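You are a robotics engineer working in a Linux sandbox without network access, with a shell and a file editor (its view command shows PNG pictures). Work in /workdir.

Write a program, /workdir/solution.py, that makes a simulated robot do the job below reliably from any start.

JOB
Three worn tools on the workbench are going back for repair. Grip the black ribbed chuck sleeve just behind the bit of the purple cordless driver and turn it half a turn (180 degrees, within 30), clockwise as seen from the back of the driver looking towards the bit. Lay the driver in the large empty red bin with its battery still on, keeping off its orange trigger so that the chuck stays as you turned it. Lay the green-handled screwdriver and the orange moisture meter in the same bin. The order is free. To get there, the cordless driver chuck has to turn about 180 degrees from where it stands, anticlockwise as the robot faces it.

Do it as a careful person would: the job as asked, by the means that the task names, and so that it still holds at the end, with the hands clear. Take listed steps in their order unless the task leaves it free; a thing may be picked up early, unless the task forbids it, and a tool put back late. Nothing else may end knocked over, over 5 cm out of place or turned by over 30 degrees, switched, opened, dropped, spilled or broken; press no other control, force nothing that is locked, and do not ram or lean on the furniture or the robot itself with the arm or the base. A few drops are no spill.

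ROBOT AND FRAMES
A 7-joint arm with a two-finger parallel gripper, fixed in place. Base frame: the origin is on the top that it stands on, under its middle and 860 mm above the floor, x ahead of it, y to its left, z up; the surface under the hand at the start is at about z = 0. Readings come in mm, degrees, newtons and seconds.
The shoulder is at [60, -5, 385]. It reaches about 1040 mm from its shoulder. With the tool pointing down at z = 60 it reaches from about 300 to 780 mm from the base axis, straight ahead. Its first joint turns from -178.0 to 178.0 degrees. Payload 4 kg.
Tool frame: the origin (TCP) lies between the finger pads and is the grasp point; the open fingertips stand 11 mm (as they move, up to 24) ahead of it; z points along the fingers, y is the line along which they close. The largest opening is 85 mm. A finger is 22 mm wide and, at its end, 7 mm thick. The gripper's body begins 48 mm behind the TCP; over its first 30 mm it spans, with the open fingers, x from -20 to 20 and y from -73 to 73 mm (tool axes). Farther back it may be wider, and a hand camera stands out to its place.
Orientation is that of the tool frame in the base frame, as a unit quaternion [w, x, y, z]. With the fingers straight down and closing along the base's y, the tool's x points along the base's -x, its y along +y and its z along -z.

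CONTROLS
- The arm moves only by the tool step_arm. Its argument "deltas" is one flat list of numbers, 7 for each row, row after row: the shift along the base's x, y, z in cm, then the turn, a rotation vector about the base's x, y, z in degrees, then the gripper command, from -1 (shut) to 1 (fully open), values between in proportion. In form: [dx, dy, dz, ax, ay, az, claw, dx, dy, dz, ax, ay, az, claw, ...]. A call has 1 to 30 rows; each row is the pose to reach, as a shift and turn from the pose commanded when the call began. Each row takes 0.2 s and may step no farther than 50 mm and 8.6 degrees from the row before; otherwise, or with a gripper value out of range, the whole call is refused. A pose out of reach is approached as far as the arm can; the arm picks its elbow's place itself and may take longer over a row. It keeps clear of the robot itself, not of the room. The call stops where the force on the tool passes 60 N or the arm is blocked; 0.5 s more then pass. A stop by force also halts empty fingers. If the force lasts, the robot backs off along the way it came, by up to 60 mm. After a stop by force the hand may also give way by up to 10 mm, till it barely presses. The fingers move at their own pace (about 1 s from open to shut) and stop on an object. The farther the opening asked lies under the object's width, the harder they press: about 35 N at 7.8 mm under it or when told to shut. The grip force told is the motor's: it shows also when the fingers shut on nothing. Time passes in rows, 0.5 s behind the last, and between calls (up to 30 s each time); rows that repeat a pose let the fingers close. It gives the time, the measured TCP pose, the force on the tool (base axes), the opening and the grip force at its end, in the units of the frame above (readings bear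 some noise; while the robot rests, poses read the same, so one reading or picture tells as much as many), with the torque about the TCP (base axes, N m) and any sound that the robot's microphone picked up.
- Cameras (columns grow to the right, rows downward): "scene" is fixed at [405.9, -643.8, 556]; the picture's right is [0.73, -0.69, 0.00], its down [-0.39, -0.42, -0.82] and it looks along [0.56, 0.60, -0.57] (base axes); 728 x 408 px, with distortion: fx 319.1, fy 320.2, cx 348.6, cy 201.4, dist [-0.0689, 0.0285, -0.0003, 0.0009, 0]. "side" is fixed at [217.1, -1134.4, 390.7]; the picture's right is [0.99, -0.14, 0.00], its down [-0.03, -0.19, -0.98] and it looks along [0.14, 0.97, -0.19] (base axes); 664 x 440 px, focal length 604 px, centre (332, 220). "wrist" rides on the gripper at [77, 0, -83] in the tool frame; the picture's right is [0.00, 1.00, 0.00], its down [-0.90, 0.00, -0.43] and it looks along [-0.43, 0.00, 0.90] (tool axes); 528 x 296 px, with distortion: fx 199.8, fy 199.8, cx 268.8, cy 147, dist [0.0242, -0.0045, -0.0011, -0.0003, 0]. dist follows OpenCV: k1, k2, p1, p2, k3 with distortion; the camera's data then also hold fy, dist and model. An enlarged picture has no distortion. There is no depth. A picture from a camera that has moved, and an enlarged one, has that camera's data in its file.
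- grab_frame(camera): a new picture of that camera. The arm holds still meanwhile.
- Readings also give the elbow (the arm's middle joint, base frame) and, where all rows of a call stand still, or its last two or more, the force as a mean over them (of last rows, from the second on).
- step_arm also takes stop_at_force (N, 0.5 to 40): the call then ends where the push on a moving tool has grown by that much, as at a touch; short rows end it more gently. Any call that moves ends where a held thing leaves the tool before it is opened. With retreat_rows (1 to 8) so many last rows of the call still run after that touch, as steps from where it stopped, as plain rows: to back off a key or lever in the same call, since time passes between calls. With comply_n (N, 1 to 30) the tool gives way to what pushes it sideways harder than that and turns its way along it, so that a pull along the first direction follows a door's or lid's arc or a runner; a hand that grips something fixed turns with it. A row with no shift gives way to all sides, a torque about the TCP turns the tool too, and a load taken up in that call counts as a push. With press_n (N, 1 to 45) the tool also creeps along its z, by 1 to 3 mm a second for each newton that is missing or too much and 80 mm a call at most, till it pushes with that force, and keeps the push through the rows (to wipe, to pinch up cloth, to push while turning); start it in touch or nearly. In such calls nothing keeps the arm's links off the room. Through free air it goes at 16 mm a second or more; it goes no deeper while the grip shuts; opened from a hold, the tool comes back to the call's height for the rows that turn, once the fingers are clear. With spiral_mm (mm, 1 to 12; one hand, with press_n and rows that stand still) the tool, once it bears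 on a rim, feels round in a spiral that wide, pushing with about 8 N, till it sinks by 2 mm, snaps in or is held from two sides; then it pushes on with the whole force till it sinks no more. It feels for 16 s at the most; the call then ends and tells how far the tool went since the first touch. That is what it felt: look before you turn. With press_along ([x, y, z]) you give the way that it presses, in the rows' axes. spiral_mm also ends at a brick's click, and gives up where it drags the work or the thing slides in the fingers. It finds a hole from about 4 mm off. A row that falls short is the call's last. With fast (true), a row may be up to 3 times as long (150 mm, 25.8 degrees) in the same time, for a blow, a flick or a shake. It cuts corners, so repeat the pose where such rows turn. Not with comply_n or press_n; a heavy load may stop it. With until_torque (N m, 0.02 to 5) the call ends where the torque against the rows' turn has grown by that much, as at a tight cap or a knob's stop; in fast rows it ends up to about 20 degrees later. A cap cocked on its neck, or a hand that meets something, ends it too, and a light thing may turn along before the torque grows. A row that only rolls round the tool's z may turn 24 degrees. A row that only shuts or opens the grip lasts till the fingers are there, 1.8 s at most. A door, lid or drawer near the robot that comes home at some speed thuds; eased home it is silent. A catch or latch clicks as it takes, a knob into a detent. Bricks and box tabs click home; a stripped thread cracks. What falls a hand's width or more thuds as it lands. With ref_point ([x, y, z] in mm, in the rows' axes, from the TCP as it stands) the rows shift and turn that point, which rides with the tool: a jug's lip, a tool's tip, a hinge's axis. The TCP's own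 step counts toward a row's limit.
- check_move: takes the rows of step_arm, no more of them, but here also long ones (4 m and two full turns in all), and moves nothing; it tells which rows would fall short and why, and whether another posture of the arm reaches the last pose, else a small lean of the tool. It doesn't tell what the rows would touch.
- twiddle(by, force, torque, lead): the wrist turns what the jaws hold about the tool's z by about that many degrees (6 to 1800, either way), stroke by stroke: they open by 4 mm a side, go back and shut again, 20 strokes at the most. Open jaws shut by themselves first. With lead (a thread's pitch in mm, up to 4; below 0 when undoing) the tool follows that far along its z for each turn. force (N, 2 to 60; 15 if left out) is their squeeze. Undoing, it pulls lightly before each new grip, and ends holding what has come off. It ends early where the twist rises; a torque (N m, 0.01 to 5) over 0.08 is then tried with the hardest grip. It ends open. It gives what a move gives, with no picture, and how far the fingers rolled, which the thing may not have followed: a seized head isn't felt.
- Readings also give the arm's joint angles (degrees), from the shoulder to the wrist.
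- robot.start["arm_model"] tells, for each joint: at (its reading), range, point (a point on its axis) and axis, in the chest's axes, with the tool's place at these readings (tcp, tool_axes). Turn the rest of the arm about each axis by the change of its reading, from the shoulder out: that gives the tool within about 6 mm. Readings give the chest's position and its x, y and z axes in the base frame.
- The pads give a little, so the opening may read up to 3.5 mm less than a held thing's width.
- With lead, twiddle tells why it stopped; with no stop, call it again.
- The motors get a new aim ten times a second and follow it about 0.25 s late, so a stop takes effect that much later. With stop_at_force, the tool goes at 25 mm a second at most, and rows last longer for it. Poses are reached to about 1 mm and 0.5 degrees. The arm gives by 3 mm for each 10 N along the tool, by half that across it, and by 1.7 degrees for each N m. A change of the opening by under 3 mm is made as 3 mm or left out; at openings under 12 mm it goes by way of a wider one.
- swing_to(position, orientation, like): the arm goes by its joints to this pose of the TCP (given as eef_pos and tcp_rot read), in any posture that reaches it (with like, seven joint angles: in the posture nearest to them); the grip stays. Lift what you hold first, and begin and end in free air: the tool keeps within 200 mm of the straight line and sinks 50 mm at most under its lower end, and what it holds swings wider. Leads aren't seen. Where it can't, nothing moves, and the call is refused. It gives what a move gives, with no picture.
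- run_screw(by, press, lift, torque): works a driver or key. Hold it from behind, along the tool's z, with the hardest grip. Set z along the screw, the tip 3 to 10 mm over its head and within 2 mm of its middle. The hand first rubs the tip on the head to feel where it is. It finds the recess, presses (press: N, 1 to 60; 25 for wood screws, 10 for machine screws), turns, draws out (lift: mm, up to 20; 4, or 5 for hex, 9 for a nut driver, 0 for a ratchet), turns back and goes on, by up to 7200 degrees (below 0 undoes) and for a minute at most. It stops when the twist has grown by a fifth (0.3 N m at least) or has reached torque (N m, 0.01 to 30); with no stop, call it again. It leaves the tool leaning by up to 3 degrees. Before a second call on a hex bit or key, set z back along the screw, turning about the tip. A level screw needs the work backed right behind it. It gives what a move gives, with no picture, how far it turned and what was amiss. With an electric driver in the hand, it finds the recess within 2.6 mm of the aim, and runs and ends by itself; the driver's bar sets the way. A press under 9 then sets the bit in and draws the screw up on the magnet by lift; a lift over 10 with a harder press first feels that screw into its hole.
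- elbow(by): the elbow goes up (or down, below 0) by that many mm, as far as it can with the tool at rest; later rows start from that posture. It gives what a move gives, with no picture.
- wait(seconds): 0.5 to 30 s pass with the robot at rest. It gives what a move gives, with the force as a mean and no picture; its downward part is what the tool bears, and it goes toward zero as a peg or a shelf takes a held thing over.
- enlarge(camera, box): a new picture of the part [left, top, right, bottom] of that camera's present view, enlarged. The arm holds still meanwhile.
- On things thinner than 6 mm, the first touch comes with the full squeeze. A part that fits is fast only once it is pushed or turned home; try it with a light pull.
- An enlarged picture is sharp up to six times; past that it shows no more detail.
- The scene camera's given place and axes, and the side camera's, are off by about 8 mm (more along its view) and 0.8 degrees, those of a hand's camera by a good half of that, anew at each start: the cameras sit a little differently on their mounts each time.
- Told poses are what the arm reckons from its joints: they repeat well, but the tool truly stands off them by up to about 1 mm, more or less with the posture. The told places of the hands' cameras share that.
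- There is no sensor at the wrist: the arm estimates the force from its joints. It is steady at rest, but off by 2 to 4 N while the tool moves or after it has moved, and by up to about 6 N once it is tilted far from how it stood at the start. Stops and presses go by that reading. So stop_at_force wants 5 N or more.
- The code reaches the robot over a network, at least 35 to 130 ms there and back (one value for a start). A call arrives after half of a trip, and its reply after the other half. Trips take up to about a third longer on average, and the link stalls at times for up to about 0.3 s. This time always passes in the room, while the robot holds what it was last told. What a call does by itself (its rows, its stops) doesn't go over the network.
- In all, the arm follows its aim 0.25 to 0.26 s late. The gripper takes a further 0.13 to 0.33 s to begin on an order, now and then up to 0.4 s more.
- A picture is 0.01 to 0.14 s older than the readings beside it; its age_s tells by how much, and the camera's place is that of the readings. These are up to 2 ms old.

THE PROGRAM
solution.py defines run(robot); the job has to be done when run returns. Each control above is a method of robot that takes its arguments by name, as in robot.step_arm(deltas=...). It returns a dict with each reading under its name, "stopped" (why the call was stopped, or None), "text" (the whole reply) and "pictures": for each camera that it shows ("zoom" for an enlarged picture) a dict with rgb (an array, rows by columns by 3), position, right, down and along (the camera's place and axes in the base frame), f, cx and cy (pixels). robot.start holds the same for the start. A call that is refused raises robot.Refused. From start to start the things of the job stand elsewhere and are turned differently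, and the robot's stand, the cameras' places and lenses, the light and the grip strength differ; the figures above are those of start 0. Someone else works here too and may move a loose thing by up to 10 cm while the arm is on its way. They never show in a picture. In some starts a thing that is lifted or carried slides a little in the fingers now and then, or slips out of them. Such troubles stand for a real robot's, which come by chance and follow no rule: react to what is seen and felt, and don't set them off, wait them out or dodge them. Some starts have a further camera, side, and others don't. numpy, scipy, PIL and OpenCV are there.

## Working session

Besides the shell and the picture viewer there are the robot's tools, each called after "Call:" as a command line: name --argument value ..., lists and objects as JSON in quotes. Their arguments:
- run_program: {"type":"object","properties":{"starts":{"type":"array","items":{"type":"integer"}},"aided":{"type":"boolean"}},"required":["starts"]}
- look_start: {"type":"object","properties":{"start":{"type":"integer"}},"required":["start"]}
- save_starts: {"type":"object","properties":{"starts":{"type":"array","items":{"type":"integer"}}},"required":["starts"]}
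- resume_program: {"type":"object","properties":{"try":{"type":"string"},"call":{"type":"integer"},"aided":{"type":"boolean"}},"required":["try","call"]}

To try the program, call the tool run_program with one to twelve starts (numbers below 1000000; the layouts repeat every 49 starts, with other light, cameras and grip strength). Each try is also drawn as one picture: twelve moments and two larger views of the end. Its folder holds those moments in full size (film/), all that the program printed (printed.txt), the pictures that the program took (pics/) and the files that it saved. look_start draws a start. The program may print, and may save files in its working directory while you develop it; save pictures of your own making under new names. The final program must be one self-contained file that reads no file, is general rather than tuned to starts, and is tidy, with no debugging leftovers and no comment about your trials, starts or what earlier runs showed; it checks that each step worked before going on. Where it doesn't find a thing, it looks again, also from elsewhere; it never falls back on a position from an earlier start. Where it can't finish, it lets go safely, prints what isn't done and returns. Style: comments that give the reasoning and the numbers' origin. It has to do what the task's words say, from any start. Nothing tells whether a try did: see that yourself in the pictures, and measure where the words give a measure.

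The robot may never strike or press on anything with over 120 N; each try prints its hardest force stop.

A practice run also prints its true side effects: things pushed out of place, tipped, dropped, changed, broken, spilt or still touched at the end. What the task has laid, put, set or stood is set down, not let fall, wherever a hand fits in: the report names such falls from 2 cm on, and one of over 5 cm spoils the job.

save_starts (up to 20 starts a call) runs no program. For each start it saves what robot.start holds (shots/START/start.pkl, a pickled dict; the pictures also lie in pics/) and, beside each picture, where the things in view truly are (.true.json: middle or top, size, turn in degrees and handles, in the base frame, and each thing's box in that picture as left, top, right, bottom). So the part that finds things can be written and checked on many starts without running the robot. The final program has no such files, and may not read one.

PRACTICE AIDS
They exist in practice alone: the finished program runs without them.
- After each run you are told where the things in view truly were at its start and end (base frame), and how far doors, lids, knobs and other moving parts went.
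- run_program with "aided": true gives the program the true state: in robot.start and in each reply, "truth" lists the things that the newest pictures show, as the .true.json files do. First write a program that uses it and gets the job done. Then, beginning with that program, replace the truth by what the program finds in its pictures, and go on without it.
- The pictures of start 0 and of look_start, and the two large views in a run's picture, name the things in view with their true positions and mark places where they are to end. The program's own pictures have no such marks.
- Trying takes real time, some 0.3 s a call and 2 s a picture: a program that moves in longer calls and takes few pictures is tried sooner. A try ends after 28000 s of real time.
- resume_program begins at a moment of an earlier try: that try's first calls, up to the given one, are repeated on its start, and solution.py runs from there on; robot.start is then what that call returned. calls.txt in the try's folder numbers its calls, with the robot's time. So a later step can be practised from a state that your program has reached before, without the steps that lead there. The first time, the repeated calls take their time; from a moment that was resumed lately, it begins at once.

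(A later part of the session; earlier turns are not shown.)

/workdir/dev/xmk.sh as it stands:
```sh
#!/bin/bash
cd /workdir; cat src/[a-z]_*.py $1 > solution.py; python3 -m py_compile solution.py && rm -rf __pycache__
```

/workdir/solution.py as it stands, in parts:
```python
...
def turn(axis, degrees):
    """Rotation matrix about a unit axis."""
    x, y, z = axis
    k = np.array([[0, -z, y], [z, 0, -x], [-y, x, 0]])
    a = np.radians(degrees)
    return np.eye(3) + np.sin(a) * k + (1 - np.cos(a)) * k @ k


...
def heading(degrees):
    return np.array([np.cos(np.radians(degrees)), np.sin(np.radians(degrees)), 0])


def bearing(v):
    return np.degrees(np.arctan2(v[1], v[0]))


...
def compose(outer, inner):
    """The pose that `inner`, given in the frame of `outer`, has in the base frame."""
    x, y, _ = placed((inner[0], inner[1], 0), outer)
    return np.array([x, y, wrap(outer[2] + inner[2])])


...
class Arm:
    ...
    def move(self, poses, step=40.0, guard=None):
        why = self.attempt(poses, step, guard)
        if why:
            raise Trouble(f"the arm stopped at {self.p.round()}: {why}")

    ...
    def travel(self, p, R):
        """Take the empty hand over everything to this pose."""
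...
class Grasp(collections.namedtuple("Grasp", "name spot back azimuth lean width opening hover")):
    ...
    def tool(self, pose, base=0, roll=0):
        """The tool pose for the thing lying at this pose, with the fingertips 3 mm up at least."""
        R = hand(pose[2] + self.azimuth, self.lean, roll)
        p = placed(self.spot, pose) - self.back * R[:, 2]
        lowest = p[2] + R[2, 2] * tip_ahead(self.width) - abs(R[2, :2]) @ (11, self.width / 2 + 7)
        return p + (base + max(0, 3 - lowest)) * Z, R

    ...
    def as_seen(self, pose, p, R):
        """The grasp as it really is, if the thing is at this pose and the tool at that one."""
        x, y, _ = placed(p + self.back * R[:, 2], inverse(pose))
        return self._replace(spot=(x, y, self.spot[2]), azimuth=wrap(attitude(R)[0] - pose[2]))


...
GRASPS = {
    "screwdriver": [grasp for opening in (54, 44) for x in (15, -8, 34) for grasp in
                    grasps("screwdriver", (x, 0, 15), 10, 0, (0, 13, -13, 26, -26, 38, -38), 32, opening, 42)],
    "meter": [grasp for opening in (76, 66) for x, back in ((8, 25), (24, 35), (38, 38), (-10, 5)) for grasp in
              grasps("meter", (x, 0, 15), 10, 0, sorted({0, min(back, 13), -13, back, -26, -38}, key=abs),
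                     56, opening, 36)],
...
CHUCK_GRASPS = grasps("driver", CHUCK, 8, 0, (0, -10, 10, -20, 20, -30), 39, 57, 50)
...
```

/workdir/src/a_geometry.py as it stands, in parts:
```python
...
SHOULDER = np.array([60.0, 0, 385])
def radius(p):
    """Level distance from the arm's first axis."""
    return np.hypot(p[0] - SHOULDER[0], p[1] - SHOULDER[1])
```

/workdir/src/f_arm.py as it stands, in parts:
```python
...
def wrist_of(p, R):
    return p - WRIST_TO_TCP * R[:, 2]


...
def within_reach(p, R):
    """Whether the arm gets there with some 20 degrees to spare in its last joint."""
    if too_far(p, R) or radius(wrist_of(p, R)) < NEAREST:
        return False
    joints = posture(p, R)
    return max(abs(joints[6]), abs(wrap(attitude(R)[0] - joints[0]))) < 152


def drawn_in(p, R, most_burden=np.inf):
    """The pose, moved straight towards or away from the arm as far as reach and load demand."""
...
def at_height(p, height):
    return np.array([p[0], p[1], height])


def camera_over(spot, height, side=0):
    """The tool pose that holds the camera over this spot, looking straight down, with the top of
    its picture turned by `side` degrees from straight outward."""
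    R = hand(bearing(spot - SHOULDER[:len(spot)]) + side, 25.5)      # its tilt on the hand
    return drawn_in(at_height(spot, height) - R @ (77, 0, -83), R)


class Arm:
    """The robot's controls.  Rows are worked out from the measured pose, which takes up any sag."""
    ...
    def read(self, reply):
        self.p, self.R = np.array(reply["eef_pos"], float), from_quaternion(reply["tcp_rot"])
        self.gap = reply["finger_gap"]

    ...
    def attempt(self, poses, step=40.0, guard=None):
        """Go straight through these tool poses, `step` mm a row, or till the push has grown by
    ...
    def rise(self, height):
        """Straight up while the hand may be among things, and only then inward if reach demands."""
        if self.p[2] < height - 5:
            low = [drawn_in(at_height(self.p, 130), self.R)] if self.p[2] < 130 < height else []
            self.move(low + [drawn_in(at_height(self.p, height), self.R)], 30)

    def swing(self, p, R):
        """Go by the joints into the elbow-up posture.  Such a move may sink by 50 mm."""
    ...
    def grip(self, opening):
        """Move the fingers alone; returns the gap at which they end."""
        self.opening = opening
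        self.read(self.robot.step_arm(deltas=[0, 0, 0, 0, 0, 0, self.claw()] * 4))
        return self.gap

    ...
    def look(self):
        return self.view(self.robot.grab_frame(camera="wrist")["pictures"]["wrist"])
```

Call:
resume_program --try "012_start0" --call 101 --aided true

```text
start 0: the program ran to its end; ended at 256 s after 2 calls; force stops 0; side effects: bin bad parts was pushed out of place; picture: runs/013_start0/film.png
truly, at the start (base frame, mm): cordless driver chuck middle [537.0, 400.0, 34.0], turned to -0.0 degrees (shut 0.0, open 360.0); cross screwdriver middle [290.0, -85.0, 15.0], turned 23.0 degrees; bad parts bin top [772.0, -6.0, 4.0], turned 172.0 degrees; cordless driver middle [635.0, 467.0, 34.0], turned 180.0 degrees; moisture meter middle [608.0, 275.0, 14.0], turned -115.0 degrees; moisture meter power switch middle [571.0, 292.0, 44.0], turned to -0.0 degrees (shut 0.0, open 50.0); pine block middle [190.0, 170.0, 19.0], turned 1.0 degrees; cordless driver direction switch middle [640.0, 354.0, 40.0], turned to 0.0 degrees (shut 0.0, open 50.0); treated block middle [190.0, 280.0, 19.0], turned 1.0 degrees; cordless driver trigger middle [610.0, 449.0, 34.0], slid to -0.0 (shut 0.0, open 8.0); battery pack middle [270.0, 500.0, 84.0], turned 0.0 degrees; black screw middle [820.0, 205.0, 102.0], slid to 0.0 (shut 0.0, open 25.0)
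truly, at the end (base frame, mm): cordless driver chuck middle [537.0, 401.0, 34.0], turned to -0.3 degrees (shut 0.0, open 360.0); cross screwdriver middle [741.0, -130.0, 19.0], turned -142.0 degrees; bad parts bin top [703.0, -35.0, 4.0], turned 172.0 degrees; cordless driver middle [635.0, 468.0, 34.0], turned 180.0 degrees; moisture meter middle [773.0, -14.0, 18.0], turned 100.0 degrees; cordless driver trigger middle [610.0, 449.0, 34.0], slid to -0.0 (shut 0.0, open 8.0); cordless driver direction switch middle [640.0, 355.0, 40.0], turned to 0.0 degrees (shut 0.0, open 50.0); battery pack middle [640.0, 589.0, 34.0], turned 180.0 degrees; box of wood screws middle [470.0, 630.0, 30.0], turned -2.0 degrees; battery pack middle [270.0, 500.0, 84.0], turned 0.0 degrees; battery charger plug middle [380.0, 680.0, 200.0], turned 0.0 degrees; battery charger cord middle [357.0, 647.0, 55.0]; label printer plug middle [800.0, 680.0, 200.0], turned 0.0 degrees; label printer text dial middle [875.0, 558.0, 82.0], turned to 0.0 degrees (shut 0.0, open 120.0); label printer cord middle [827.0, 658.0, 57.0]; treated block middle [190.0, 280.0, 19.0], turned 1.0 degrees
truly, parts that move: cordless driver chuck turns from 0 (shut) to 360 (open) degrees: -0 at the start, -0.3 to -0 on the way, -0.3 at the end; moisture meter power switch turns from 0 (shut) to 50 (open) degrees: -0 at the start, -0 to -0 on the way, -0 at the end; cordless driver direction switch turns from 0 (shut) to 50 (open) degrees: 0 at the start, 0 to 0 on the way, 0 at the end; cordless driver trigger slides from 0 (shut) to 8 (open) mm: -0 at the start, -0 to -0 on the way, -0 at the end; black screw slides from 0 (shut) to 25 (open) mm: 0 at the start, 0 to 0 on the way, 0 at the end; first nail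 slides from 0 (shut) to 25 (open) mm: 0 at the start, 0 to 0 on the way, 0 at the end; label printer text dial turns from 0 (shut) to 120 (open) degrees: 0 at the start, 0 to 0 on the way, 0 at the end
start [539.7, 401.5, 41.1] F [-1.7, -2.7, -1.8] M [-0.06, -0.12, 0.02] 38.1 34.0 [537.0, 401.0, 34.0] [-1.0, 0.0, 0.0] -0.0 []
time: 252.1
eef_pos: [539.7, 401.5, 41.1]
tcp_rot: [0.003, 0.004, 1.0, -0.004]
wrist_force: [-1.7, -2.7, -1.8]
mean force: [-0.83, -1.73, -1.96]
moment: [-0.06, -0.12, 0.02]
finger_gap: 38.1
grasp_force: 34.0
joint angles: [25.3, 72.0, -35.5, 62.7, 41.8, 57.2, 115.9]
elbow: [423.1, 164.9, 519.1]
joints allow a turn about the tool's z of: [340.0, -70.0]
chest position: [-0.1, -0.1, 384.6]
chest axes: [[1.0, 0.0, 0.0], [0.0, 1.0, 0.0], [0.0, 0.0, 1.0]]
```

```bash
cd /workdir && cat > dev/x1.py <<'EOF'

def run(robot):
    np.set_printoptions(precision=1, suppress=True, linewidth=220)
    def show(tag, r):
        T = {t['name']: t for t in r.get('truth') or []}
        c = T.get('cordless driver chuck', {})
        known = ('time','eef_pos','tcp_rot','wrist_force','mean force','moment','finger_gap','grasp_force','joint','elbow','chest')
        print(tag, r['eef_pos'], 'F', r['wrist_force'], 'M', r['moment'], r['finger_gap'], r['grasp_force'], c.get('centre'), [t['centre'] for t in r.get('truth') or [] if t['name']=='battery pack'], [l for l in r['text'].split('\n') if not l.startswith(known)])
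    show('start', robot.start)
    d = np.array([-63.3, -48.9, 0.0]); d /= np.linalg.norm(d)
    for k in range(8):
        s = d * (0.1 if k < 4 else 0.3)
        r = robot.step_arm(deltas=[*s, 0, 0, 0, -1] * 3)
        show(k, r)
    g = robot.grab_frame(camera='wrist'); print([(t['name'], t['centre']) for t in g['truth'] if 'pack' in t['name'] or 'driver' in t['name']])
    arm = Arm(robot); arm.read(r)
    arm.grip(57); arm.rise(200); arm.look()
EOF
dev/xmk.sh dev/x1.py
```

```text
(no output)
```

Call:
resume_program --try "012_start0" --call 101 --aided true

```text
start 0: the program ran to its end; ended at 266 s after 12 calls; force stops 0; side effects: bin bad parts was pushed out of place; picture: runs/014_start0/film.png
truly, at the start (base frame, mm): cordless driver chuck middle [537.0, 400.0, 34.0], turned to -0.0 degrees (shut 0.0, open 360.0); cross screwdriver middle [290.0, -85.0, 15.0], turned 23.0 degrees; bad parts bin top [772.0, -6.0, 4.0], turned 172.0 degrees; cordless driver middle [635.0, 467.0, 34.0], turned 180.0 degrees; moisture meter middle [608.0, 275.0, 14.0], turned -115.0 degrees; moisture meter power switch middle [571.0, 292.0, 44.0], turned to -0.0 degrees (shut 0.0, open 50.0); pine block middle [190.0, 170.0, 19.0], turned 1.0 degrees; cordless driver direction switch middle [640.0, 354.0, 40.0], turned to 0.0 degrees (shut 0.0, open 50.0); treated block middle [190.0, 280.0, 19.0], turned 1.0 degrees; cordless driver trigger middle [610.0, 449.0, 34.0], slid to -0.0 (shut 0.0, open 8.0); battery pack middle [270.0, 500.0, 84.0], turned 0.0 degrees; black screw middle [820.0, 205.0, 102.0], slid to 0.0 (shut 0.0, open 25.0)
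truly, at the end (base frame, mm): cordless driver chuck middle [525.0, 393.0, 34.0], turned to 0.4 degrees (shut 0.0, open 360.0); cross screwdriver middle [741.0, -130.0, 19.0], turned -142.0 degrees; bad parts bin top [703.0, -35.0, 4.0], turned 172.0 degrees; cordless driver middle [624.0, 459.0, 34.0], turned 179.0 degrees; moisture meter middle [773.0, -14.0, 18.0], turned 100.0 degrees; cordless driver trigger middle [599.0, 441.0, 34.0], slid to -0.0 (shut 0.0, open 8.0); cordless driver direction switch middle [628.0, 346.0, 40.0], turned to 0.0 degrees (shut 0.0, open 50.0); battery pack middle [631.0, 581.0, 34.0], turned 179.0 degrees; box of wood screws middle [470.0, 630.0, 30.0], turned -2.0 degrees; battery pack middle [270.0, 500.0, 84.0], turned 0.0 degrees; battery charger plug middle [380.0, 680.0, 200.0], turned 0.0 degrees; battery charger cord middle [357.0, 647.0, 55.0]; label printer plug middle [800.0, 680.0, 200.0], turned 0.0 degrees; treated block middle [190.0, 280.0, 19.0], turned 1.0 degrees; label printer text dial middle [875.0, 558.0, 82.0], turned to 0.0 degrees (shut 0.0, open 120.0); label printer cord middle [827.0, 658.0, 57.0]
truly, parts that move: cordless driver chuck turns from 0 (shut) to 360 (open) degrees: -0 at the start, -0.1 to 0.4 on the way, 0.4 at the end; moisture meter power switch turns from 0 (shut) to 50 (open) degrees: -0 at the start, -0 to -0 on the way, -0 at the end; cordless driver direction switch turns from 0 (shut) to 50 (open) degrees: 0 at the start, 0 to 0 on the way, 0 at the end; cordless driver trigger slides from 0 (shut) to 8 (open) mm: -0 at the start, -0 to -0 on the way, -0 at the end; black screw slides from 0 (shut) to 25 (open) mm: 0 at the start, 0 to 0 on the way, 0 at the end; label printer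 text dial turns from 0 (shut) to 120 (open) degrees: 0 at the start, 0 to 0 on the way, 0 at the end
start [539.7, 401.5, 41.1] F [-1.7, -2.7, -1.8] M [-0.06, -0.12, 0.02] 38.1 34.0 [537.0, 401.0, 34.0] [[640.0, 589.0, 34.0], [270.0, 500.0, 84.0]] []
0 [539.6, 401.8, 41.1] F [-0.5, -1.9, -1.6] M [-0.08, -0.21, 0.01] 38.1 33.8 [537.0, 401.0, 34.0] [[641.0, 589.0, 34.0], [270.0, 500.0, 84.0]] []
1 [538.8, 402.3, 41.1] F [0.7, -0.5, -1.7] M [-0.08, 0.0, -0.33] 38.1 34.4 [536.0, 401.0, 34.0] [[641.0, 590.0, 34.0], [270.0, 500.0, 84.0]] []
2 [538.4, 402.4, 41.1] F [1.5, 2.4, -2.0] M [-0.02, 0.11, -0.24] 37.5 34.1 [536.0, 402.0, 34.0] [[641.0, 589.0, 34.0], [270.0, 500.0, 84.0]] []
3 [537.9, 402.0, 41.0] F [1.4, 1.2, -2.7] M [0.26, -0.02, -0.23] 37.5 33.7 [535.0, 401.0, 34.0] [[640.0, 589.0, 34.0], [270.0, 500.0, 84.0]] []
4 [535.4, 399.7, 41.0] F [1.5, 2.3, -2.2] M [-0.04, -0.17, -0.18] 37.5 33.1 [533.0, 399.0, 34.0] [[637.0, 587.0, 34.0], [270.0, 500.0, 84.0]] []
5 [532.9, 397.9, 41.1] F [2.5, 2.4, -1.4] M [0.01, 0.16, 0.0] 37.5 33.8 [530.0, 397.0, 34.0] [[635.0, 585.0, 34.0], [270.0, 500.0, 84.0]] []
6 [530.8, 396.1, 41.2] F [3.7, 3.0, 0.0] M [-0.1, 0.47, -0.18] 37.5 34.2 [528.0, 395.0, 34.0] [[633.0, 583.0, 34.0], [270.0, 500.0, 84.0]] []
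7 [528.4, 394.3, 41.2] F [4.4, 4.2, -1.9] M [-0.3, 0.39, -0.11] 37.5 34.0 [526.0, 393.0, 34.0] [[631.0, 581.0, 34.0], [270.0, 500.0, 84.0]] []
[('cordless driver chuck', [526.0, 393.0, 34.0]), ('cross screwdriver', [741.0, -130.0, 19.0]), ('cordless driver', [624.0, 459.0, 34.0]), ('cordless driver trigger', [599.0, 441.0, 34.0]), ('cordless driver direction switch', [628.0, 346.0, 40.0]), ('battery pack', [631.0, 581.0, 34.0]), ('battery pack', [270.0, 500.0, 84.0])]
```

```bash
cd /workdir && ls -la runs/012_start0 | head -20; cat > dev/x1.py <<'EOF'

def run(robot):
    np.set_printoptions(precision=1, suppress=True, linewidth=220)
    def show(tag, r):
        T = {t['name']: t for t in r.get('truth') or []}
        c = T.get('cordless driver chuck', {})
        known = ('time','eef_pos','tcp_rot','wrist_force','mean force','moment','finger_gap','grasp_force','joint','elbow','chest')
        pk = [t['centre'] for t in r.get('truth') or [] if t['name']=='battery pack'][0]
        print(tag, r['eef_pos'], 'F', r['wrist_force'], r['finger_gap'], 'pack-chuck', np.subtract(pk, c['centre']), [l for l in r['text'].split('\n') if not l.startswith(known)])
        return np.linalg.norm(np.subtract(pk, c['centre'])) > 221
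    d = np.array([-63.3, -48.9, 0.0]); d /= np.linalg.norm(d)
    def go(step, n, up=0, **k):
        rows = [[*(d * step * i / 10 + (0, 0, up / 10)), 0, 0, 0, -1] for i in range(1, n + 1)]
        return show((step, n, up, k), robot.step_arm(deltas=np.ravel(rows + rows[-1:]).tolist(), **k))
    for a, k in [((2, 10), {}), ((-2, 10), {}), ((5, 4), {}), ((-2, 10), {}), ((10, 2), dict(stop_at_force=25)), ((-2, 10), {}),
                 ((10, 2, 0.7), dict(stop_at_force=25)), ((-2, 10), {}), ((10, 3), {}), ((-2, 15), {}), ((20, 3), {}), ((-4, 15), {}), ((40, 2), {})]:
        if go(*a, **k): break
EOF
dev/xmk.sh dev/x1.py
```

```text
total 66068
drwxr-xr-x  4 agent agent     4096 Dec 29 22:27 .
drwxr-xr-x 27 agent agent     4096 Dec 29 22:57 ..
-rw-r--r--  1 agent agent    11809 Jan  1  1970 calls.txt
-rw-r--r--  1 agent agent 66055510 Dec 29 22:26 data.pkl
drwxr-xr-x  2 agent agent     4096 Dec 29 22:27 film
-rw-r--r--  1 agent agent  1420540 Jan  1  1970 film.png
-rw-r--r--  1 agent agent    34247 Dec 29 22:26 log.txt
drwxr-xr-x  2 agent agent    12288 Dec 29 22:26 pics
-rw-r--r--  1 agent agent     1062 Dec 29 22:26 printed.txt
-rw-r--r--  1 agent agent    90473 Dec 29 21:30 solution.py
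```

Call:
resume_program --try "012_start0" --call 101 --aided true

```text
start 0: the program ran to its end; ended at 259 s after 3 calls; force stops 0; side effects: bin bad parts was pushed out of place; pack came off; driver chuck is still touched; picture: runs/015_start0/film.png
truly, at the start (base frame, mm): cordless driver chuck middle [537.0, 400.0, 34.0], turned to -0.0 degrees (shut 0.0, open 360.0); cross screwdriver middle [290.0, -85.0, 15.0], turned 23.0 degrees; bad parts bin top [772.0, -6.0, 4.0], turned 172.0 degrees; cordless driver middle [635.0, 467.0, 34.0], turned 180.0 degrees; moisture meter middle [608.0, 275.0, 14.0], turned -115.0 degrees; moisture meter power switch middle [571.0, 292.0, 44.0], turned to -0.0 degrees (shut 0.0, open 50.0); pine block middle [190.0, 170.0, 19.0], turned 1.0 degrees; cordless driver direction switch middle [640.0, 354.0, 40.0], turned to 0.0 degrees (shut 0.0, open 50.0); treated block middle [190.0, 280.0, 19.0], turned 1.0 degrees; cordless driver trigger middle [610.0, 449.0, 34.0], slid to -0.0 (shut 0.0, open 8.0); battery pack middle [270.0, 500.0, 84.0], turned 0.0 degrees; black screw middle [820.0, 205.0, 102.0], slid to 0.0 (shut 0.0, open 25.0)
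truly, at the end (base frame, mm): cordless driver chuck middle [522.0, 391.0, 34.0], turned to -0.3 degrees (shut 0.0, open 360.0); cross screwdriver middle [741.0, -130.0, 19.0], turned -142.0 degrees; bad parts bin top [703.0, -35.0, 4.0], turned 172.0 degrees; cordless driver middle [621.0, 457.0, 33.0], turned 180.0 degrees; moisture meter middle [773.0, -14.0, 18.0], turned 100.0 degrees; cordless driver trigger middle [596.0, 439.0, 34.0], slid to -0.0 (shut 0.0, open 8.0); cordless driver direction switch middle [625.0, 344.0, 41.0], turned to 0.0 degrees (shut 0.0, open 50.0); battery pack middle [633.0, 585.0, 34.0], turned 179.0 degrees; box of wood screws middle [470.0, 630.0, 30.0], turned -2.0 degrees; battery pack middle [270.0, 500.0, 84.0], turned 0.0 degrees; battery charger cord middle [357.0, 647.0, 55.0]; treated block middle [190.0, 280.0, 19.0], turned 1.0 degrees; battery charger plug middle [380.0, 680.0, 200.0], turned 0.0 degrees; label printer text dial middle [875.0, 558.0, 82.0], turned to 0.0 degrees (shut 0.0, open 120.0); pine block middle [190.0, 170.0, 19.0], turned 1.0 degrees; label printer cord middle [827.0, 658.0, 57.0]
truly, parts that move: cordless driver chuck turns from 0 (shut) to 360 (open) degrees: -0 at the start, -0.3 to 0.5 on the way, -0.3 at the end; moisture meter power switch turns from 0 (shut) to 50 (open) degrees: -0 at the start, -0 to -0 on the way, -0 at the end; cordless driver direction switch turns from 0 (shut) to 50 (open) degrees: 0 at the start, 0 to 0 on the way, 0 at the end; cordless driver trigger slides from 0 (shut) to 8 (open) mm: -0 at the start, -0 to -0 on the way, -0 at the end; black screw slides from 0 (shut) to 25 (open) mm: 0 at the start, 0 to 0 on the way, 0 at the end; label printer text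 dial turns from 0 (shut) to 120 (open) degrees: 0 at the start, 0 to 0 on the way, 0 at the end
(2, 10, 0, {}) [526.0, 392.3, 41.4] F [2.9, 3.5, -1.6] 37.5 pack-chuck [105. 188.   0.] []
(-2, 10, 0, {}) [538.0, 401.9, 41.1] F [-4.9, -1.6, -1.1] 37.5 pack-chuck [105. 188.   0.] []
(5, 4, 0, {}) [525.1, 391.5, 41.1] F [1.6, 2.1, -1.1] 37.5 pack-chuck [111. 194.   0.] ['heard: pop']
```

```bash
cd /workdir && cat > dev/x1.py <<'EOF'

def run(robot):
    np.set_printoptions(precision=1, suppress=True, linewidth=220)
    def go(dx, dy, step, **k):
        n = int(round(np.hypot(dx, dy) / step))
        rows = [[dx * i / n / 10, dy * i / n / 10, 0, 0, 0, 0, -1] for i in range(1, n + 1)]
        r = robot.step_arm(deltas=np.ravel(rows + rows[-1:]).tolist(), **k)
        T = {t['name']: t for t in r.get('truth') or []}
        print((dx, dy, step), 'F', r['wrist_force'], T['cordless driver']['yaw'], 'POP' * ('pop' in r['text']))
        return 'pop' in r['text']
    plan = []
    for s in (2, 5, 10, 20): plan += [(-40, 0, s), (40, 0, 2)]
    plan += [(-40, 0, 2), (40, 0, 5), (-40, 0, 2), (40, 0, 20)]
    for s in (2, 3, 5, 10): plan += [(-25, -30, s), (25, 30, 2)]
    for a in plan:
        if go(*a): break
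EOF
dev/xmk.sh dev/x1.py
```

```text
(no output)
```

Call:
resume_program --try "012_start0" --call 101 --aided true

```text
start 0: the program ran to its end; ended at 307 s after 15 calls; force stops 0; side effects: bin bad parts was pushed out of place; pack came off; driver chuck is still touched; picture: runs/016_start0/film.png
truly, at the start (base frame, mm): cordless driver chuck middle [537.0, 400.0, 34.0], turned to -0.0 degrees (shut 0.0, open 360.0); cross screwdriver middle [290.0, -85.0, 15.0], turned 23.0 degrees; bad parts bin top [772.0, -6.0, 4.0], turned 172.0 degrees; cordless driver middle [635.0, 467.0, 34.0], turned 180.0 degrees; moisture meter middle [608.0, 275.0, 14.0], turned -115.0 degrees; moisture meter power switch middle [571.0, 292.0, 44.0], turned to -0.0 degrees (shut 0.0, open 50.0); pine block middle [190.0, 170.0, 19.0], turned 1.0 degrees; cordless driver direction switch middle [640.0, 354.0, 40.0], turned to 0.0 degrees (shut 0.0, open 50.0); treated block middle [190.0, 280.0, 19.0], turned 1.0 degrees; cordless driver trigger middle [610.0, 449.0, 34.0], slid to -0.0 (shut 0.0, open 8.0); battery pack middle [270.0, 500.0, 84.0], turned 0.0 degrees; black screw middle [820.0, 205.0, 102.0], slid to 0.0 (shut 0.0, open 25.0)
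truly, at the end (base frame, mm): cordless driver chuck middle [512.0, 372.0, 34.0], turned to -0.3 degrees (shut 0.0, open 360.0); cross screwdriver middle [741.0, -130.0, 19.0], turned -142.0 degrees; bad parts bin top [703.0, -35.0, 4.0], turned 172.0 degrees; cordless driver middle [610.0, 440.0, 33.0], turned 180.0 degrees; moisture meter middle [773.0, -14.0, 18.0], turned 100.0 degrees; cordless driver trigger middle [585.0, 421.0, 34.0], slid to -0.0 (shut 0.0, open 8.0); cordless driver direction switch middle [615.0, 327.0, 41.0], turned to 0.0 degrees (shut 0.0, open 50.0); battery pack middle [635.0, 583.0, 34.0], turned 179.0 degrees; box of wood screws middle [470.0, 630.0, 30.0], turned -2.0 degrees; battery pack middle [270.0, 500.0, 84.0], turned 0.0 degrees; battery charger cord middle [357.0, 647.0, 55.0]; treated block middle [190.0, 280.0, 19.0], turned 1.0 degrees; battery charger plug middle [380.0, 680.0, 200.0], turned 0.0 degrees; pine block middle [190.0, 170.0, 19.0], turned 1.0 degrees; label printer text dial middle [875.0, 558.0, 82.0], turned to 0.0 degrees (shut 0.0, open 120.0); label printer cord middle [827.0, 658.0, 57.0]
truly, parts that move: cordless driver chuck turns from 0 (shut) to 360 (open) degrees: -0 at the start, -0.3 to 0.6 on the way, -0.3 at the end; moisture meter power switch turns from 0 (shut) to 50 (open) degrees: -0 at the start, -0 to -0 on the way, -0 at the end; cordless driver direction switch turns from 0 (shut) to 50 (open) degrees: 0 at the start, 0 to 0 on the way, 0 at the end; cordless driver trigger slides from 0 (shut) to 8 (open) mm: -0 at the start, -0 to -0 on the way, -0 at the end; black screw slides from 0 (shut) to 25 (open) mm: 0 at the start, 0 to 0 on the way, 0 at the end; label printer text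 dial turns from 0 (shut) to 120 (open) degrees: 0 at the start, 0 to 0 on the way, 0 at the end
(-40, 0, 2) F [2.8, 0.7, -0.1] 178.0 
(40, 0, 2) F [-5.0, 2.2, 0.8] -179.0 
(-40, 0, 5) F [3.4, -0.4, 0.9] 178.0 
(40, 0, 2) F [-5.5, 1.3, 0.6] -179.0 
(-40, 0, 10) F [3.9, -1.0, -0.8] 178.0 
(40, 0, 2) F [-4.9, 1.2, 1.7] -179.0 
(-40, 0, 20) F [2.2, 0.6, -3.3] 179.0 
(40, 0, 2) F [-4.3, -1.3, 0.9] -179.0 
(-40, 0, 2) F [3.8, 1.4, -0.3] 178.0 
(40, 0, 5) F [-3.1, 0.8, 2.3] -179.0 
(-40, 0, 2) F [4.4, 0.0, -1.7] 178.0 
(40, 0, 20) F [-5.2, 2.0, -1.5] -179.0 
(-25, -30, 2) F [1.9, 3.2, -0.3] 180.0 
(25, 30, 2) F [-1.9, -2.6, -2.0] 179.0 
(-25, -30, 3) F [0.8, 0.8, -0.7] 180.0 POP
```

```bash
cd /workdir && cat > dev/xlib.py <<'EOF'

class Spy:
    def __init__(s, robot):
        s.r = robot; s.start = robot.start; s.Refused = robot.Refused; s.T = {}; s.pop = False; s.note(robot.start)
    def note(s, r):
        for t in r.get('truth') or []:
            if t['name'] != 'battery pack' or t['centre'][2] < 45 or s.T.get('cordless driver', {}).get('centre', [0, 0, 0])[2] > 45 and t['centre'][2] != 84: s.T[t['name']] = t
        if 'eef_pos' in r: s.last = r
        if 'heard' in r['text']:
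            print('   ', [l for l in r['text'].split('\n') if 'heard' in l]); s.pop |= 'pop' in r['text']
    def __getattr__(s, k):
        def call(**kw):
            r = getattr(s.r, k)(**kw); s.note(r); return r
        return call
    def pose(s):
        c = s.T['cordless driver chuck']; return compose((c['pivot'][0], c['pivot'][1], bearing(c['axis'])), (-99, -85, 0))
    def say(s, *tag):
        r = s.last; d = s.T['cordless driver']; print(*tag, r['eef_pos'], 'F', r.get('mean force', r['wrist_force']), 'gap', r['finger_gap'], s.pose(), 'tilt', d['tilt'], 'POP' * s.pop)
np.set_printoptions(precision=1, suppress=True, linewidth=220)
EOF
cat > dev/xmk.sh <<'EOF'
#!/bin/bash
cd /workdir; cat src/[a-z]_*.py dev/xlib.py $1 > solution.py; python3 -m py_compile solution.py && rm -rf __pycache__
EOF
cat > dev/x1.py <<'EOF'

def run(robot):
    S = Spy(robot); arm = Arm(S); arm.opening = 0
    pose = S.pose(); g = CHUCK_GRASPS[0].as_seen(pose, arm.p, arm.R)
    # swing about the battery, then along the chuck's axis
    pivot = (10, -100, 0)
    way = [compose(compose(pose, pivot), compose((0, 0, a), (-10, 100, 0))) for a in np.linspace(0, 30, 7)]
    arm.move([g.tool(q) for q in way[1:]], 6); S.say('swung')
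    way = [compose(way[-1], (x, 0, 0)) for x in (0, 50, 100, 150, 190)]
    arm.move([g.tool(q) for q in way[1:]], 8); S.say('slid')
    if S.pop: return
    arm.grip(57); arm.rise(150); arm.look()
    pose = S.pose(); g = GRASPS['driver'][0]; p, R = g.tool(pose); arm.opening = 72
    arm.travel(p + 60 * Z, R); arm.move([(p, R)], 10); arm.grip(0); S.say('shut')
    arm.move([(p + 20 * Z, R)], 8); arm.move([(p + 170 * Z, R)], 15); S.say('up')
    p = p + 170 * Z
    for a in range(10, 71, 10):
        arm.move([(p, turn(heading(pose[2]), a) @ R)], 6); S.say('tilt', a, S.T['battery pack']['centre'])
        if S.pop: break
EOF
dev/xmk.sh dev/x1.py
```

```text
(no output)
```

Call:
resume_program --try "012_start0" --call 101 --aided true

```text
start 0: the program crashed; ended at 289 s after 13 calls; force stops 0; side effects: bin bad parts was pushed out of place; driver is still touched; picture: runs/017_start0/film.png
truly, at the start (base frame, mm): cordless driver chuck middle [537.0, 400.0, 34.0], turned to -0.0 degrees (shut 0.0, open 360.0); cross screwdriver middle [290.0, -85.0, 15.0], turned 23.0 degrees; bad parts bin top [772.0, -6.0, 4.0], turned 172.0 degrees; cordless driver middle [635.0, 467.0, 34.0], turned 180.0 degrees; moisture meter middle [608.0, 275.0, 14.0], turned -115.0 degrees; moisture meter power switch middle [571.0, 292.0, 44.0], turned to -0.0 degrees (shut 0.0, open 50.0); pine block middle [190.0, 170.0, 19.0], turned 1.0 degrees; cordless driver direction switch middle [640.0, 354.0, 40.0], turned to 0.0 degrees (shut 0.0, open 50.0); treated block middle [190.0, 280.0, 19.0], turned 1.0 degrees; cordless driver trigger middle [610.0, 449.0, 34.0], slid to -0.0 (shut 0.0, open 8.0); battery pack middle [270.0, 500.0, 84.0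], turned 0.0 degrees; black screw middle [820.0, 205.0, 102.0], slid to 0.0 (shut 0.0, open 25.0)
truly, at the end (base frame, mm): cordless driver chuck middle [456.0, 252.0, 81.0], turned to 0.3 degrees (shut 0.0, open 360.0); cross screwdriver middle [741.0, -130.0, 19.0], turned -142.0 degrees; bad parts bin top [703.0, -35.0, 4.0], turned 172.0 degrees; cordless driver middle [511.0, 356.0, 64.0], turned -153.0 degrees; moisture meter middle [773.0, -14.0, 18.0], turned 100.0 degrees; cordless driver trigger middle [498.0, 328.0, 69.0], slid to -0.0 (shut 0.0, open 8.0); battery pack middle [459.0, 466.0, 58.0], turned -153.0 degrees; cordless driver direction switch middle [568.0, 259.0, 75.0], turned to 0.0 degrees (shut 0.0, open 50.0); box of wood screws middle [470.0, 630.0, 30.0], turned -2.0 degrees; battery pack middle [270.0, 500.0, 84.0], turned 0.0 degrees; battery charger cord middle [357.0, 647.0, 55.0]; treated block middle [190.0, 280.0, 19.0], turned 1.0 degrees; battery charger plug middle [380.0, 680.0, 200.0], turned 0.0 degrees; pine block middle [190.0, 170.0, 19.0], turned 1.0 degrees; label printer text dial middle [875.0, 558.0, 82.0], turned to 0.0 degrees (shut 0.0, open 120.0); label printer cord middle [827.0, 658.0, 57.0]
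truly, parts that move: cordless driver chuck turns from 0 (shut) to 360 (open) degrees: -0 at the start, -0.3 to 0.3 on the way, 0.3 at the end; moisture meter power switch turns from 0 (shut) to 50 (open) degrees: -0 at the start, -0 to -0 on the way, -0 at the end; cordless driver direction switch turns from 0 (shut) to 50 (open) degrees: 0 at the start, 0 to 0 on the way, 0 at the end; cordless driver trigger slides from 0 (shut) to 8 (open) mm: -0 at the start, -0 to -0 on the way, -0 at the end; black screw slides from 0 (shut) to 25 (open) mm: 0 at the start, 0 to 0 on the way, 0 at the end; label printer text dial turns from 0 (shut) to 120 (open) degrees: 0 at the start, 0 to 0 on the way, 0 at the end; label printer lid turns from 0 (shut) to 100 (open) degrees: -0 at the start, -0 to -0 on the way, -0 at the end
swung [645.8, 377.8, 41.6] F [0.1, -1.2, -3.0] gap 37.5 [ 698.5  503.6 -150.6] tilt 90 
slid [482.1, 282.6, 43.3] F [4.1, 2.7, -5.9] gap 38.1 [ 541.9  408.  -152.7] tilt 90 
shut [541.1, 409.7, 36.6] F [-0.08, 0.82, -0.44] gap 44.0 [ 541.9  408.  -152.7] tilt 90 
Traceback (most recent call last):
  File "solution.py", line 1803, in run
    arm.move([(p + 20 * Z, R)], 8); arm.move([(p + 170 * Z, R)], 15); S.say('up')
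                                    ~~~~~~~~^^^^^^^^^^^^^^^^^^^^^^^^
  File "solution.py", line 793, in move
    raise Trouble(f"the arm stopped at {self.p.round()}: {why}")
<run_path>.Trouble: the arm stopped at [516. 381.  68.]: stopped in row 9: the arm was blocked; the commanded pose is now the measured one
```

```bash
cd /workdir && sed -i 's/for x in (0, 50, 100, 150, 190)/for x in (0, 50, 100, 150, 200, 255)/; s/np.linspace(0, 30, 7)/np.linspace(0, 42, 8)/' dev/x1.py && dev/xmk.sh dev/x1.py
```

```text
(no output)
```

Call:
resume_program --try "012_start0" --call 101 --aided true

```text
start 0: the program crashed; ended at 258 s after 1 calls; force stops 0; side effects: bin bad parts was pushed out of place; pack came off; driver chuck is still touched; picture: runs/018_start0/film.png
truly, at the start (base frame, mm): cordless driver chuck middle [537.0, 400.0, 34.0], turned to -0.0 degrees (shut 0.0, open 360.0); cross screwdriver middle [290.0, -85.0, 15.0], turned 23.0 degrees; bad parts bin top [772.0, -6.0, 4.0], turned 172.0 degrees; cordless driver middle [635.0, 467.0, 34.0], turned 180.0 degrees; moisture meter middle [608.0, 275.0, 14.0], turned -115.0 degrees; moisture meter power switch middle [571.0, 292.0, 44.0], turned to -0.0 degrees (shut 0.0, open 50.0); pine block middle [190.0, 170.0, 19.0], turned 1.0 degrees; cordless driver direction switch middle [640.0, 354.0, 40.0], turned to 0.0 degrees (shut 0.0, open 50.0); treated block middle [190.0, 280.0, 19.0], turned 1.0 degrees; cordless driver trigger middle [610.0, 449.0, 34.0], slid to -0.0 (shut 0.0, open 8.0); battery pack middle [270.0, 500.0, 84.0], turned 0.0 degrees; black screw middle [820.0, 205.0, 102.0], slid to 0.0 (shut 0.0, open 25.0)
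truly, at the end (base frame, mm): cordless driver chuck middle [672.0, 379.0, 34.0], turned to -1.4 degrees (shut 0.0, open 360.0); cross screwdriver middle [741.0, -130.0, 19.0], turned -142.0 degrees; bad parts bin top [703.0, -35.0, 4.0], turned 172.0 degrees; cordless driver middle [709.0, 492.0, 33.0], turned -143.0 degrees; moisture meter middle [773.0, -14.0, 18.0], turned 100.0 degrees; cordless driver direction switch middle [782.0, 406.0, 41.0], turned to 0.0 degrees (shut 0.0, open 50.0); battery pack middle [636.0, 607.0, 34.0], turned -159.0 degrees; label printer text dial middle [875.0, 558.0, 82.0], turned to 0.0 degrees (shut 0.0, open 120.0); label printer middle [951.0, 533.0, 35.0], turned 0.0 degrees; label printer cord middle [827.0, 658.0, 57.0]; box of wood screws middle [470.0, 630.0, 30.0], turned -2.0 degrees; label printer plug middle [800.0, 680.0, 200.0], turned 0.0 degrees; label printer lid middle [1006.0, 534.0, 76.0], turned to -0.0 degrees (shut 0.0, open 100.0); moisture meter power switch middle [813.0, -7.0, 48.0], turned to -0.0 degrees (shut 0.0, open 50.0); battery charger cord middle [357.0, 647.0, 55.0]; parts bin middle [703.0, -35.0, 35.0], turned 172.0 degrees
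truly, parts that move: cordless driver chuck turns from 0 (shut) to 360 (open) degrees: -0 at the start, -1.4 to -0 on the way, -1.4 at the end; moisture meter power switch turns from 0 (shut) to 50 (open) degrees: -0 at the start, -0 to -0 on the way, -0 at the end; cordless driver direction switch turns from 0 (shut) to 50 (open) degrees: 0 at the start, 0 to 0 on the way, 0 at the end; cordless driver trigger slides from 0 (shut) to 8 (open) mm: -0 at the start, -0 to -0 on the way, -0 at the end; black screw slides from 0 (shut) to 25 (open) mm: 0 at the start, 0 to 0 on the way, 0 at the end; label printer text dial turns from 0 (shut) to 120 (open) degrees: 0 at the start, 0 to 0 on the way, 0 at the end; label printer lid turns from 0 (shut) to 100 (open) degrees: -0 at the start, -0 to -0 on the way, -0 at the end
    ['heard: pop']
Traceback (most recent call last):
  File "solution.py", line 1796, in run
    arm.move([g.tool(q) for q in way[1:]], 6); S.say('swung')
    ~~~~~~~~^^^^^^^^^^^^^^^^^^^^^^^^^^^^^^^^^
  File "solution.py", line 793, in move
    raise Trouble(f"the arm stopped at {self.p.round()}: {why}")
<run_path>.Trouble: the arm stopped at [675. 382.  42.]: the pose was out of reach
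```

```bash
cd /workdir && tail -5 runs/017_start0/calls.txt; cat > dev/x1.py <<'EOF'

def run(robot):
    S = Spy(robot); arm = Arm(S); arm.opening = 0
    pose = S.pose(); g = GRASPS['driver'][0].as_seen(pose, arm.p, arm.R)
    pose = compose(pose, (85, 0, 0)); p, R = g.tool(pose)
    arm.move([(p, R)], 8); S.say('slid')
    arm.move([(p + 20 * Z, R)], 8); p = p + 170 * Z - 60 * heading(bearing(p - SHOULDER)); arm.move([(at_height(arm.p, 100), R), (p, R)], 15); S.say('up')
    for a in range(10, 91, 10):
        why = arm.attempt([(p, turn(heading(pose[2]), a) @ R)], 6); S.say('tilt', a, S.T['battery pack']['centre'], why)
        if S.pop or why: break
EOF
dev/xmk.sh dev/x1.py
```

```text
110 280.9 s step_arm
111 283.0 s step_arm
112 285.2 s step_arm
113 286.6 s step_arm
114 288.9 s step_arm
```

Call:
resume_program --try "017_start0" --call 112 --aided true

```text
start 0: the program ran to its end; ended at 312 s after 12 calls; force stops 0; side effects: bin bad parts was pushed out of place; driver is still touched; picture: runs/019_start0/film.png
truly, at the start (base frame, mm): cordless driver chuck middle [537.0, 400.0, 34.0], turned to -0.0 degrees (shut 0.0, open 360.0); cross screwdriver middle [290.0, -85.0, 15.0], turned 23.0 degrees; bad parts bin top [772.0, -6.0, 4.0], turned 172.0 degrees; cordless driver middle [635.0, 467.0, 34.0], turned 180.0 degrees; moisture meter middle [608.0, 275.0, 14.0], turned -115.0 degrees; moisture meter power switch middle [571.0, 292.0, 44.0], turned to -0.0 degrees (shut 0.0, open 50.0); pine block middle [190.0, 170.0, 19.0], turned 1.0 degrees; cordless driver direction switch middle [640.0, 354.0, 40.0], turned to 0.0 degrees (shut 0.0, open 50.0); treated block middle [190.0, 280.0, 19.0], turned 1.0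 degrees; cordless driver trigger middle [610.0, 449.0, 34.0], slid to -0.0 (shut 0.0, open 8.0); battery pack middle [270.0, 500.0, 84.0], turned 0.0 degrees; black screw middle [820.0, 205.0, 102.0], slid to 0.0 (shut 0.0, open 25.0)
truly, at the end (base frame, mm): cordless driver chuck middle [324.0, 276.0, 292.0], turned to 0.3 degrees (shut 0.0, open 360.0); cross screwdriver middle [741.0, -130.0, 19.0], turned -142.0 degrees; bad parts bin top [703.0, -35.0, 4.0], turned 172.0 degrees; cordless driver middle [410.0, 321.0, 224.0], turned -153.0 degrees; moisture meter middle [773.0, -14.0, 18.0], turned 100.0 degrees; cordless driver trigger middle [388.0, 310.0, 242.0], slid to -0.0 (shut 0.0, open 8.0); battery pack middle [414.0, 324.0, 102.0], turned -153.0 degrees; cordless driver direction switch middle [413.0, 329.0, 337.0], turned to 0.0 degrees (shut 0.0, open 50.0); battery pack middle [270.0, 500.0, 84.0], turned 0.0 degrees; treated block middle [190.0, 280.0, 19.0], turned 1.0 degrees; pine block middle [190.0, 170.0, 19.0], turned 1.0 degrees; battery charger plug middle [380.0, 680.0, 200.0], turned 0.0 degrees; box of wood screws middle [470.0, 630.0, 30.0], turned -2.0 degrees; battery charger cord middle [357.0, 647.0, 55.0]; first nail middle [830.0, 275.0, 102.0], slid to 0.0 (shut 0.0, open 25.0); black screw middle [820.0, 205.0, 102.0], slid to 0.0 (shut 0.0, open 25.0)
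truly, parts that move: cordless driver chuck turns from 0 (shut) to 360 (open) degrees: -0 at the start, -0.3 to 0.3 on the way, 0.3 at the end; moisture meter power switch turns from 0 (shut) to 50 (open) degrees: -0 at the start, -0 to -0 on the way, -0 at the end; cordless driver direction switch turns from 0 (shut) to 50 (open) degrees: 0 at the start, 0 to 0 on the way, 0 at the end; cordless driver trigger slides from 0 (shut) to 8 (open) mm: -0 at the start, -0 to -0 on the way, -0 at the end; black screw slides from 0 (shut) to 25 (open) mm: 0 at the start, 0 to 0 on the way, 0 at the end; label printer text dial turns from 0 (shut) to 120 (open) degrees: 0 at the start, 0 to 0 on the way, 0 at the end; label printer lid turns from 0 (shut) to 100 (open) degrees: -0 at the start, -0 to -0 on the way, -0 at the end; first nail slides from 0 (shut) to 25 (open) mm: 0 at the start, 0 to 0 on the way, 0 at the end
slid [467.5, 371.2, 37.0] F [4.6, 1.5, -0.4] gap 44.0 [ 467.9  370.  -152.7] tilt 90 
up [422.2, 332.2, 208.6] F [-0.4, 1.4, -18.2] gap 44.0 [ 421.8  331.4 -152.2] tilt 90 
tilt 10 [366.0, 415.0, 188.0] None [421.3, 329.7, 207.7] F [-0.5, 0.1, -18.6] gap 44.0 [ 421.9  329.  -152.7] tilt 100 
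tilt 20 [369.0, 411.0, 170.0] None [421.2, 330.1, 207.0] F [-0.5, 0.7, -17.0] gap 44.0 [ 419.9  333.  -152.7] tilt 110 
tilt 30 [372.0, 404.0, 153.0] None [421.1, 329.9, 206.5] F [-0.2, 1.7, -17.4] gap 44.0 [ 416.3  338.6 -151.9] tilt 120 
tilt 40 [377.0, 395.0, 139.0] None [421.1, 330.1, 206.8] F [-0.4, 0.3, -17.6] gap 44.0 [ 413.9  345.  -152.7] tilt 130 
tilt 50 [384.0, 383.0, 126.0] None [422.0, 329.8, 207.5] F [0.6, 0.6, -16.3] gap 44.0 [ 408.3  354.6 -151.9] tilt 140 
tilt 60 [390.0, 370.0, 115.0] None [420.7, 330.8, 206.3] F [-0.1, -0.4, -15.2] gap 44.0 [ 401.9  366.  -152.7] tilt 150 
tilt 70 [397.0, 355.0, 109.0] None [420.5, 329.9, 207.1] F [-1.0, 0.1, -13.0] gap 44.0 [ 395.9  377.  -152.7] tilt 160 
tilt 80 [405.0, 339.0, 104.0] None [421.4, 329.6, 207.3] F [-1.4, -0.5, -16.0] gap 44.0 [ 390.9  390.  -152.7] tilt 170 
tilt 90 [414.0, 324.0, 102.0] None [421.7, 330.0, 206.4] F [0.6, 1.2, -14.3] gap 44.0 [ 383.9  403.  -152.7] tilt 180
```

```bash
cd /workdir && cat >> dev/xlib.py <<'EOF'

def goto_driver(S, arm, cands):
    """aided: take the first grasp that is within reach"""
    start = bearing(arm.p - SHOULDER)
    for aside in (0, 40, -40, 80):
        if 'cordless driver chuck' in S.T: break
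        arm.swing(*camera_over(SHOULDER + 620 * heading(start + aside), 470)); arm.look()
    pose = S.pose()
    def ok(g):
        p, R = g.tool(pose); return within_reach(p, R) and within_reach(p + 50 * Z, R) and np.linalg.norm(wrist_of(p, R) - SHOULDER) < 705
    g = next(g for g in cands if ok(g)); p, R = g.tool(pose); arm.opening = g.opening
    arm.swing(*drawn_in(p + 300 * Z, R)); arm.travel(p + 55 * Z, R); arm.look(); pose = S.pose(); p, R = g.tool(pose)
    arm.move([(p + 55 * Z, R), (p, R)], 10, guard=10); arm.grip(0)
    print('r %.0f lean %.0f az %.0f gap %.1f force %.0f' % (radius(pose), g.lean, g.azimuth, arm.gap, S.last['grasp_force']))
    return g, pose
EOF
cat > dev/x1.py <<'EOF'

def run(robot):
    S = Spy(robot); arm = Arm(S)
    g, pose = goto_driver(S, arm, CHUCK_GRASPS)
    d = heading(pose[2] + 65); out = []
    for step in (0.7, 0.7, 1, 1, 1.5, 1.5, 2, 2, 3, 3, 5, 5, 10, 10):
        for sign in (1, -1):
            n = int(round(30 / step)); left = n
            while left:
                m = min(left, 30); left -= m
                S.step_arm(deltas=np.ravel([[*(sign * d * step * i / 10), 0, 0, 0, -1] for i in range(1, m + 1)]).tolist())
            if S.pop: print('POP at', sign * step * 5, 'mm/s', S.pose()); return
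    print('no pop', S.pose())
EOF
dev/xmk.sh dev/x1.py
```

```text
(no output)
```

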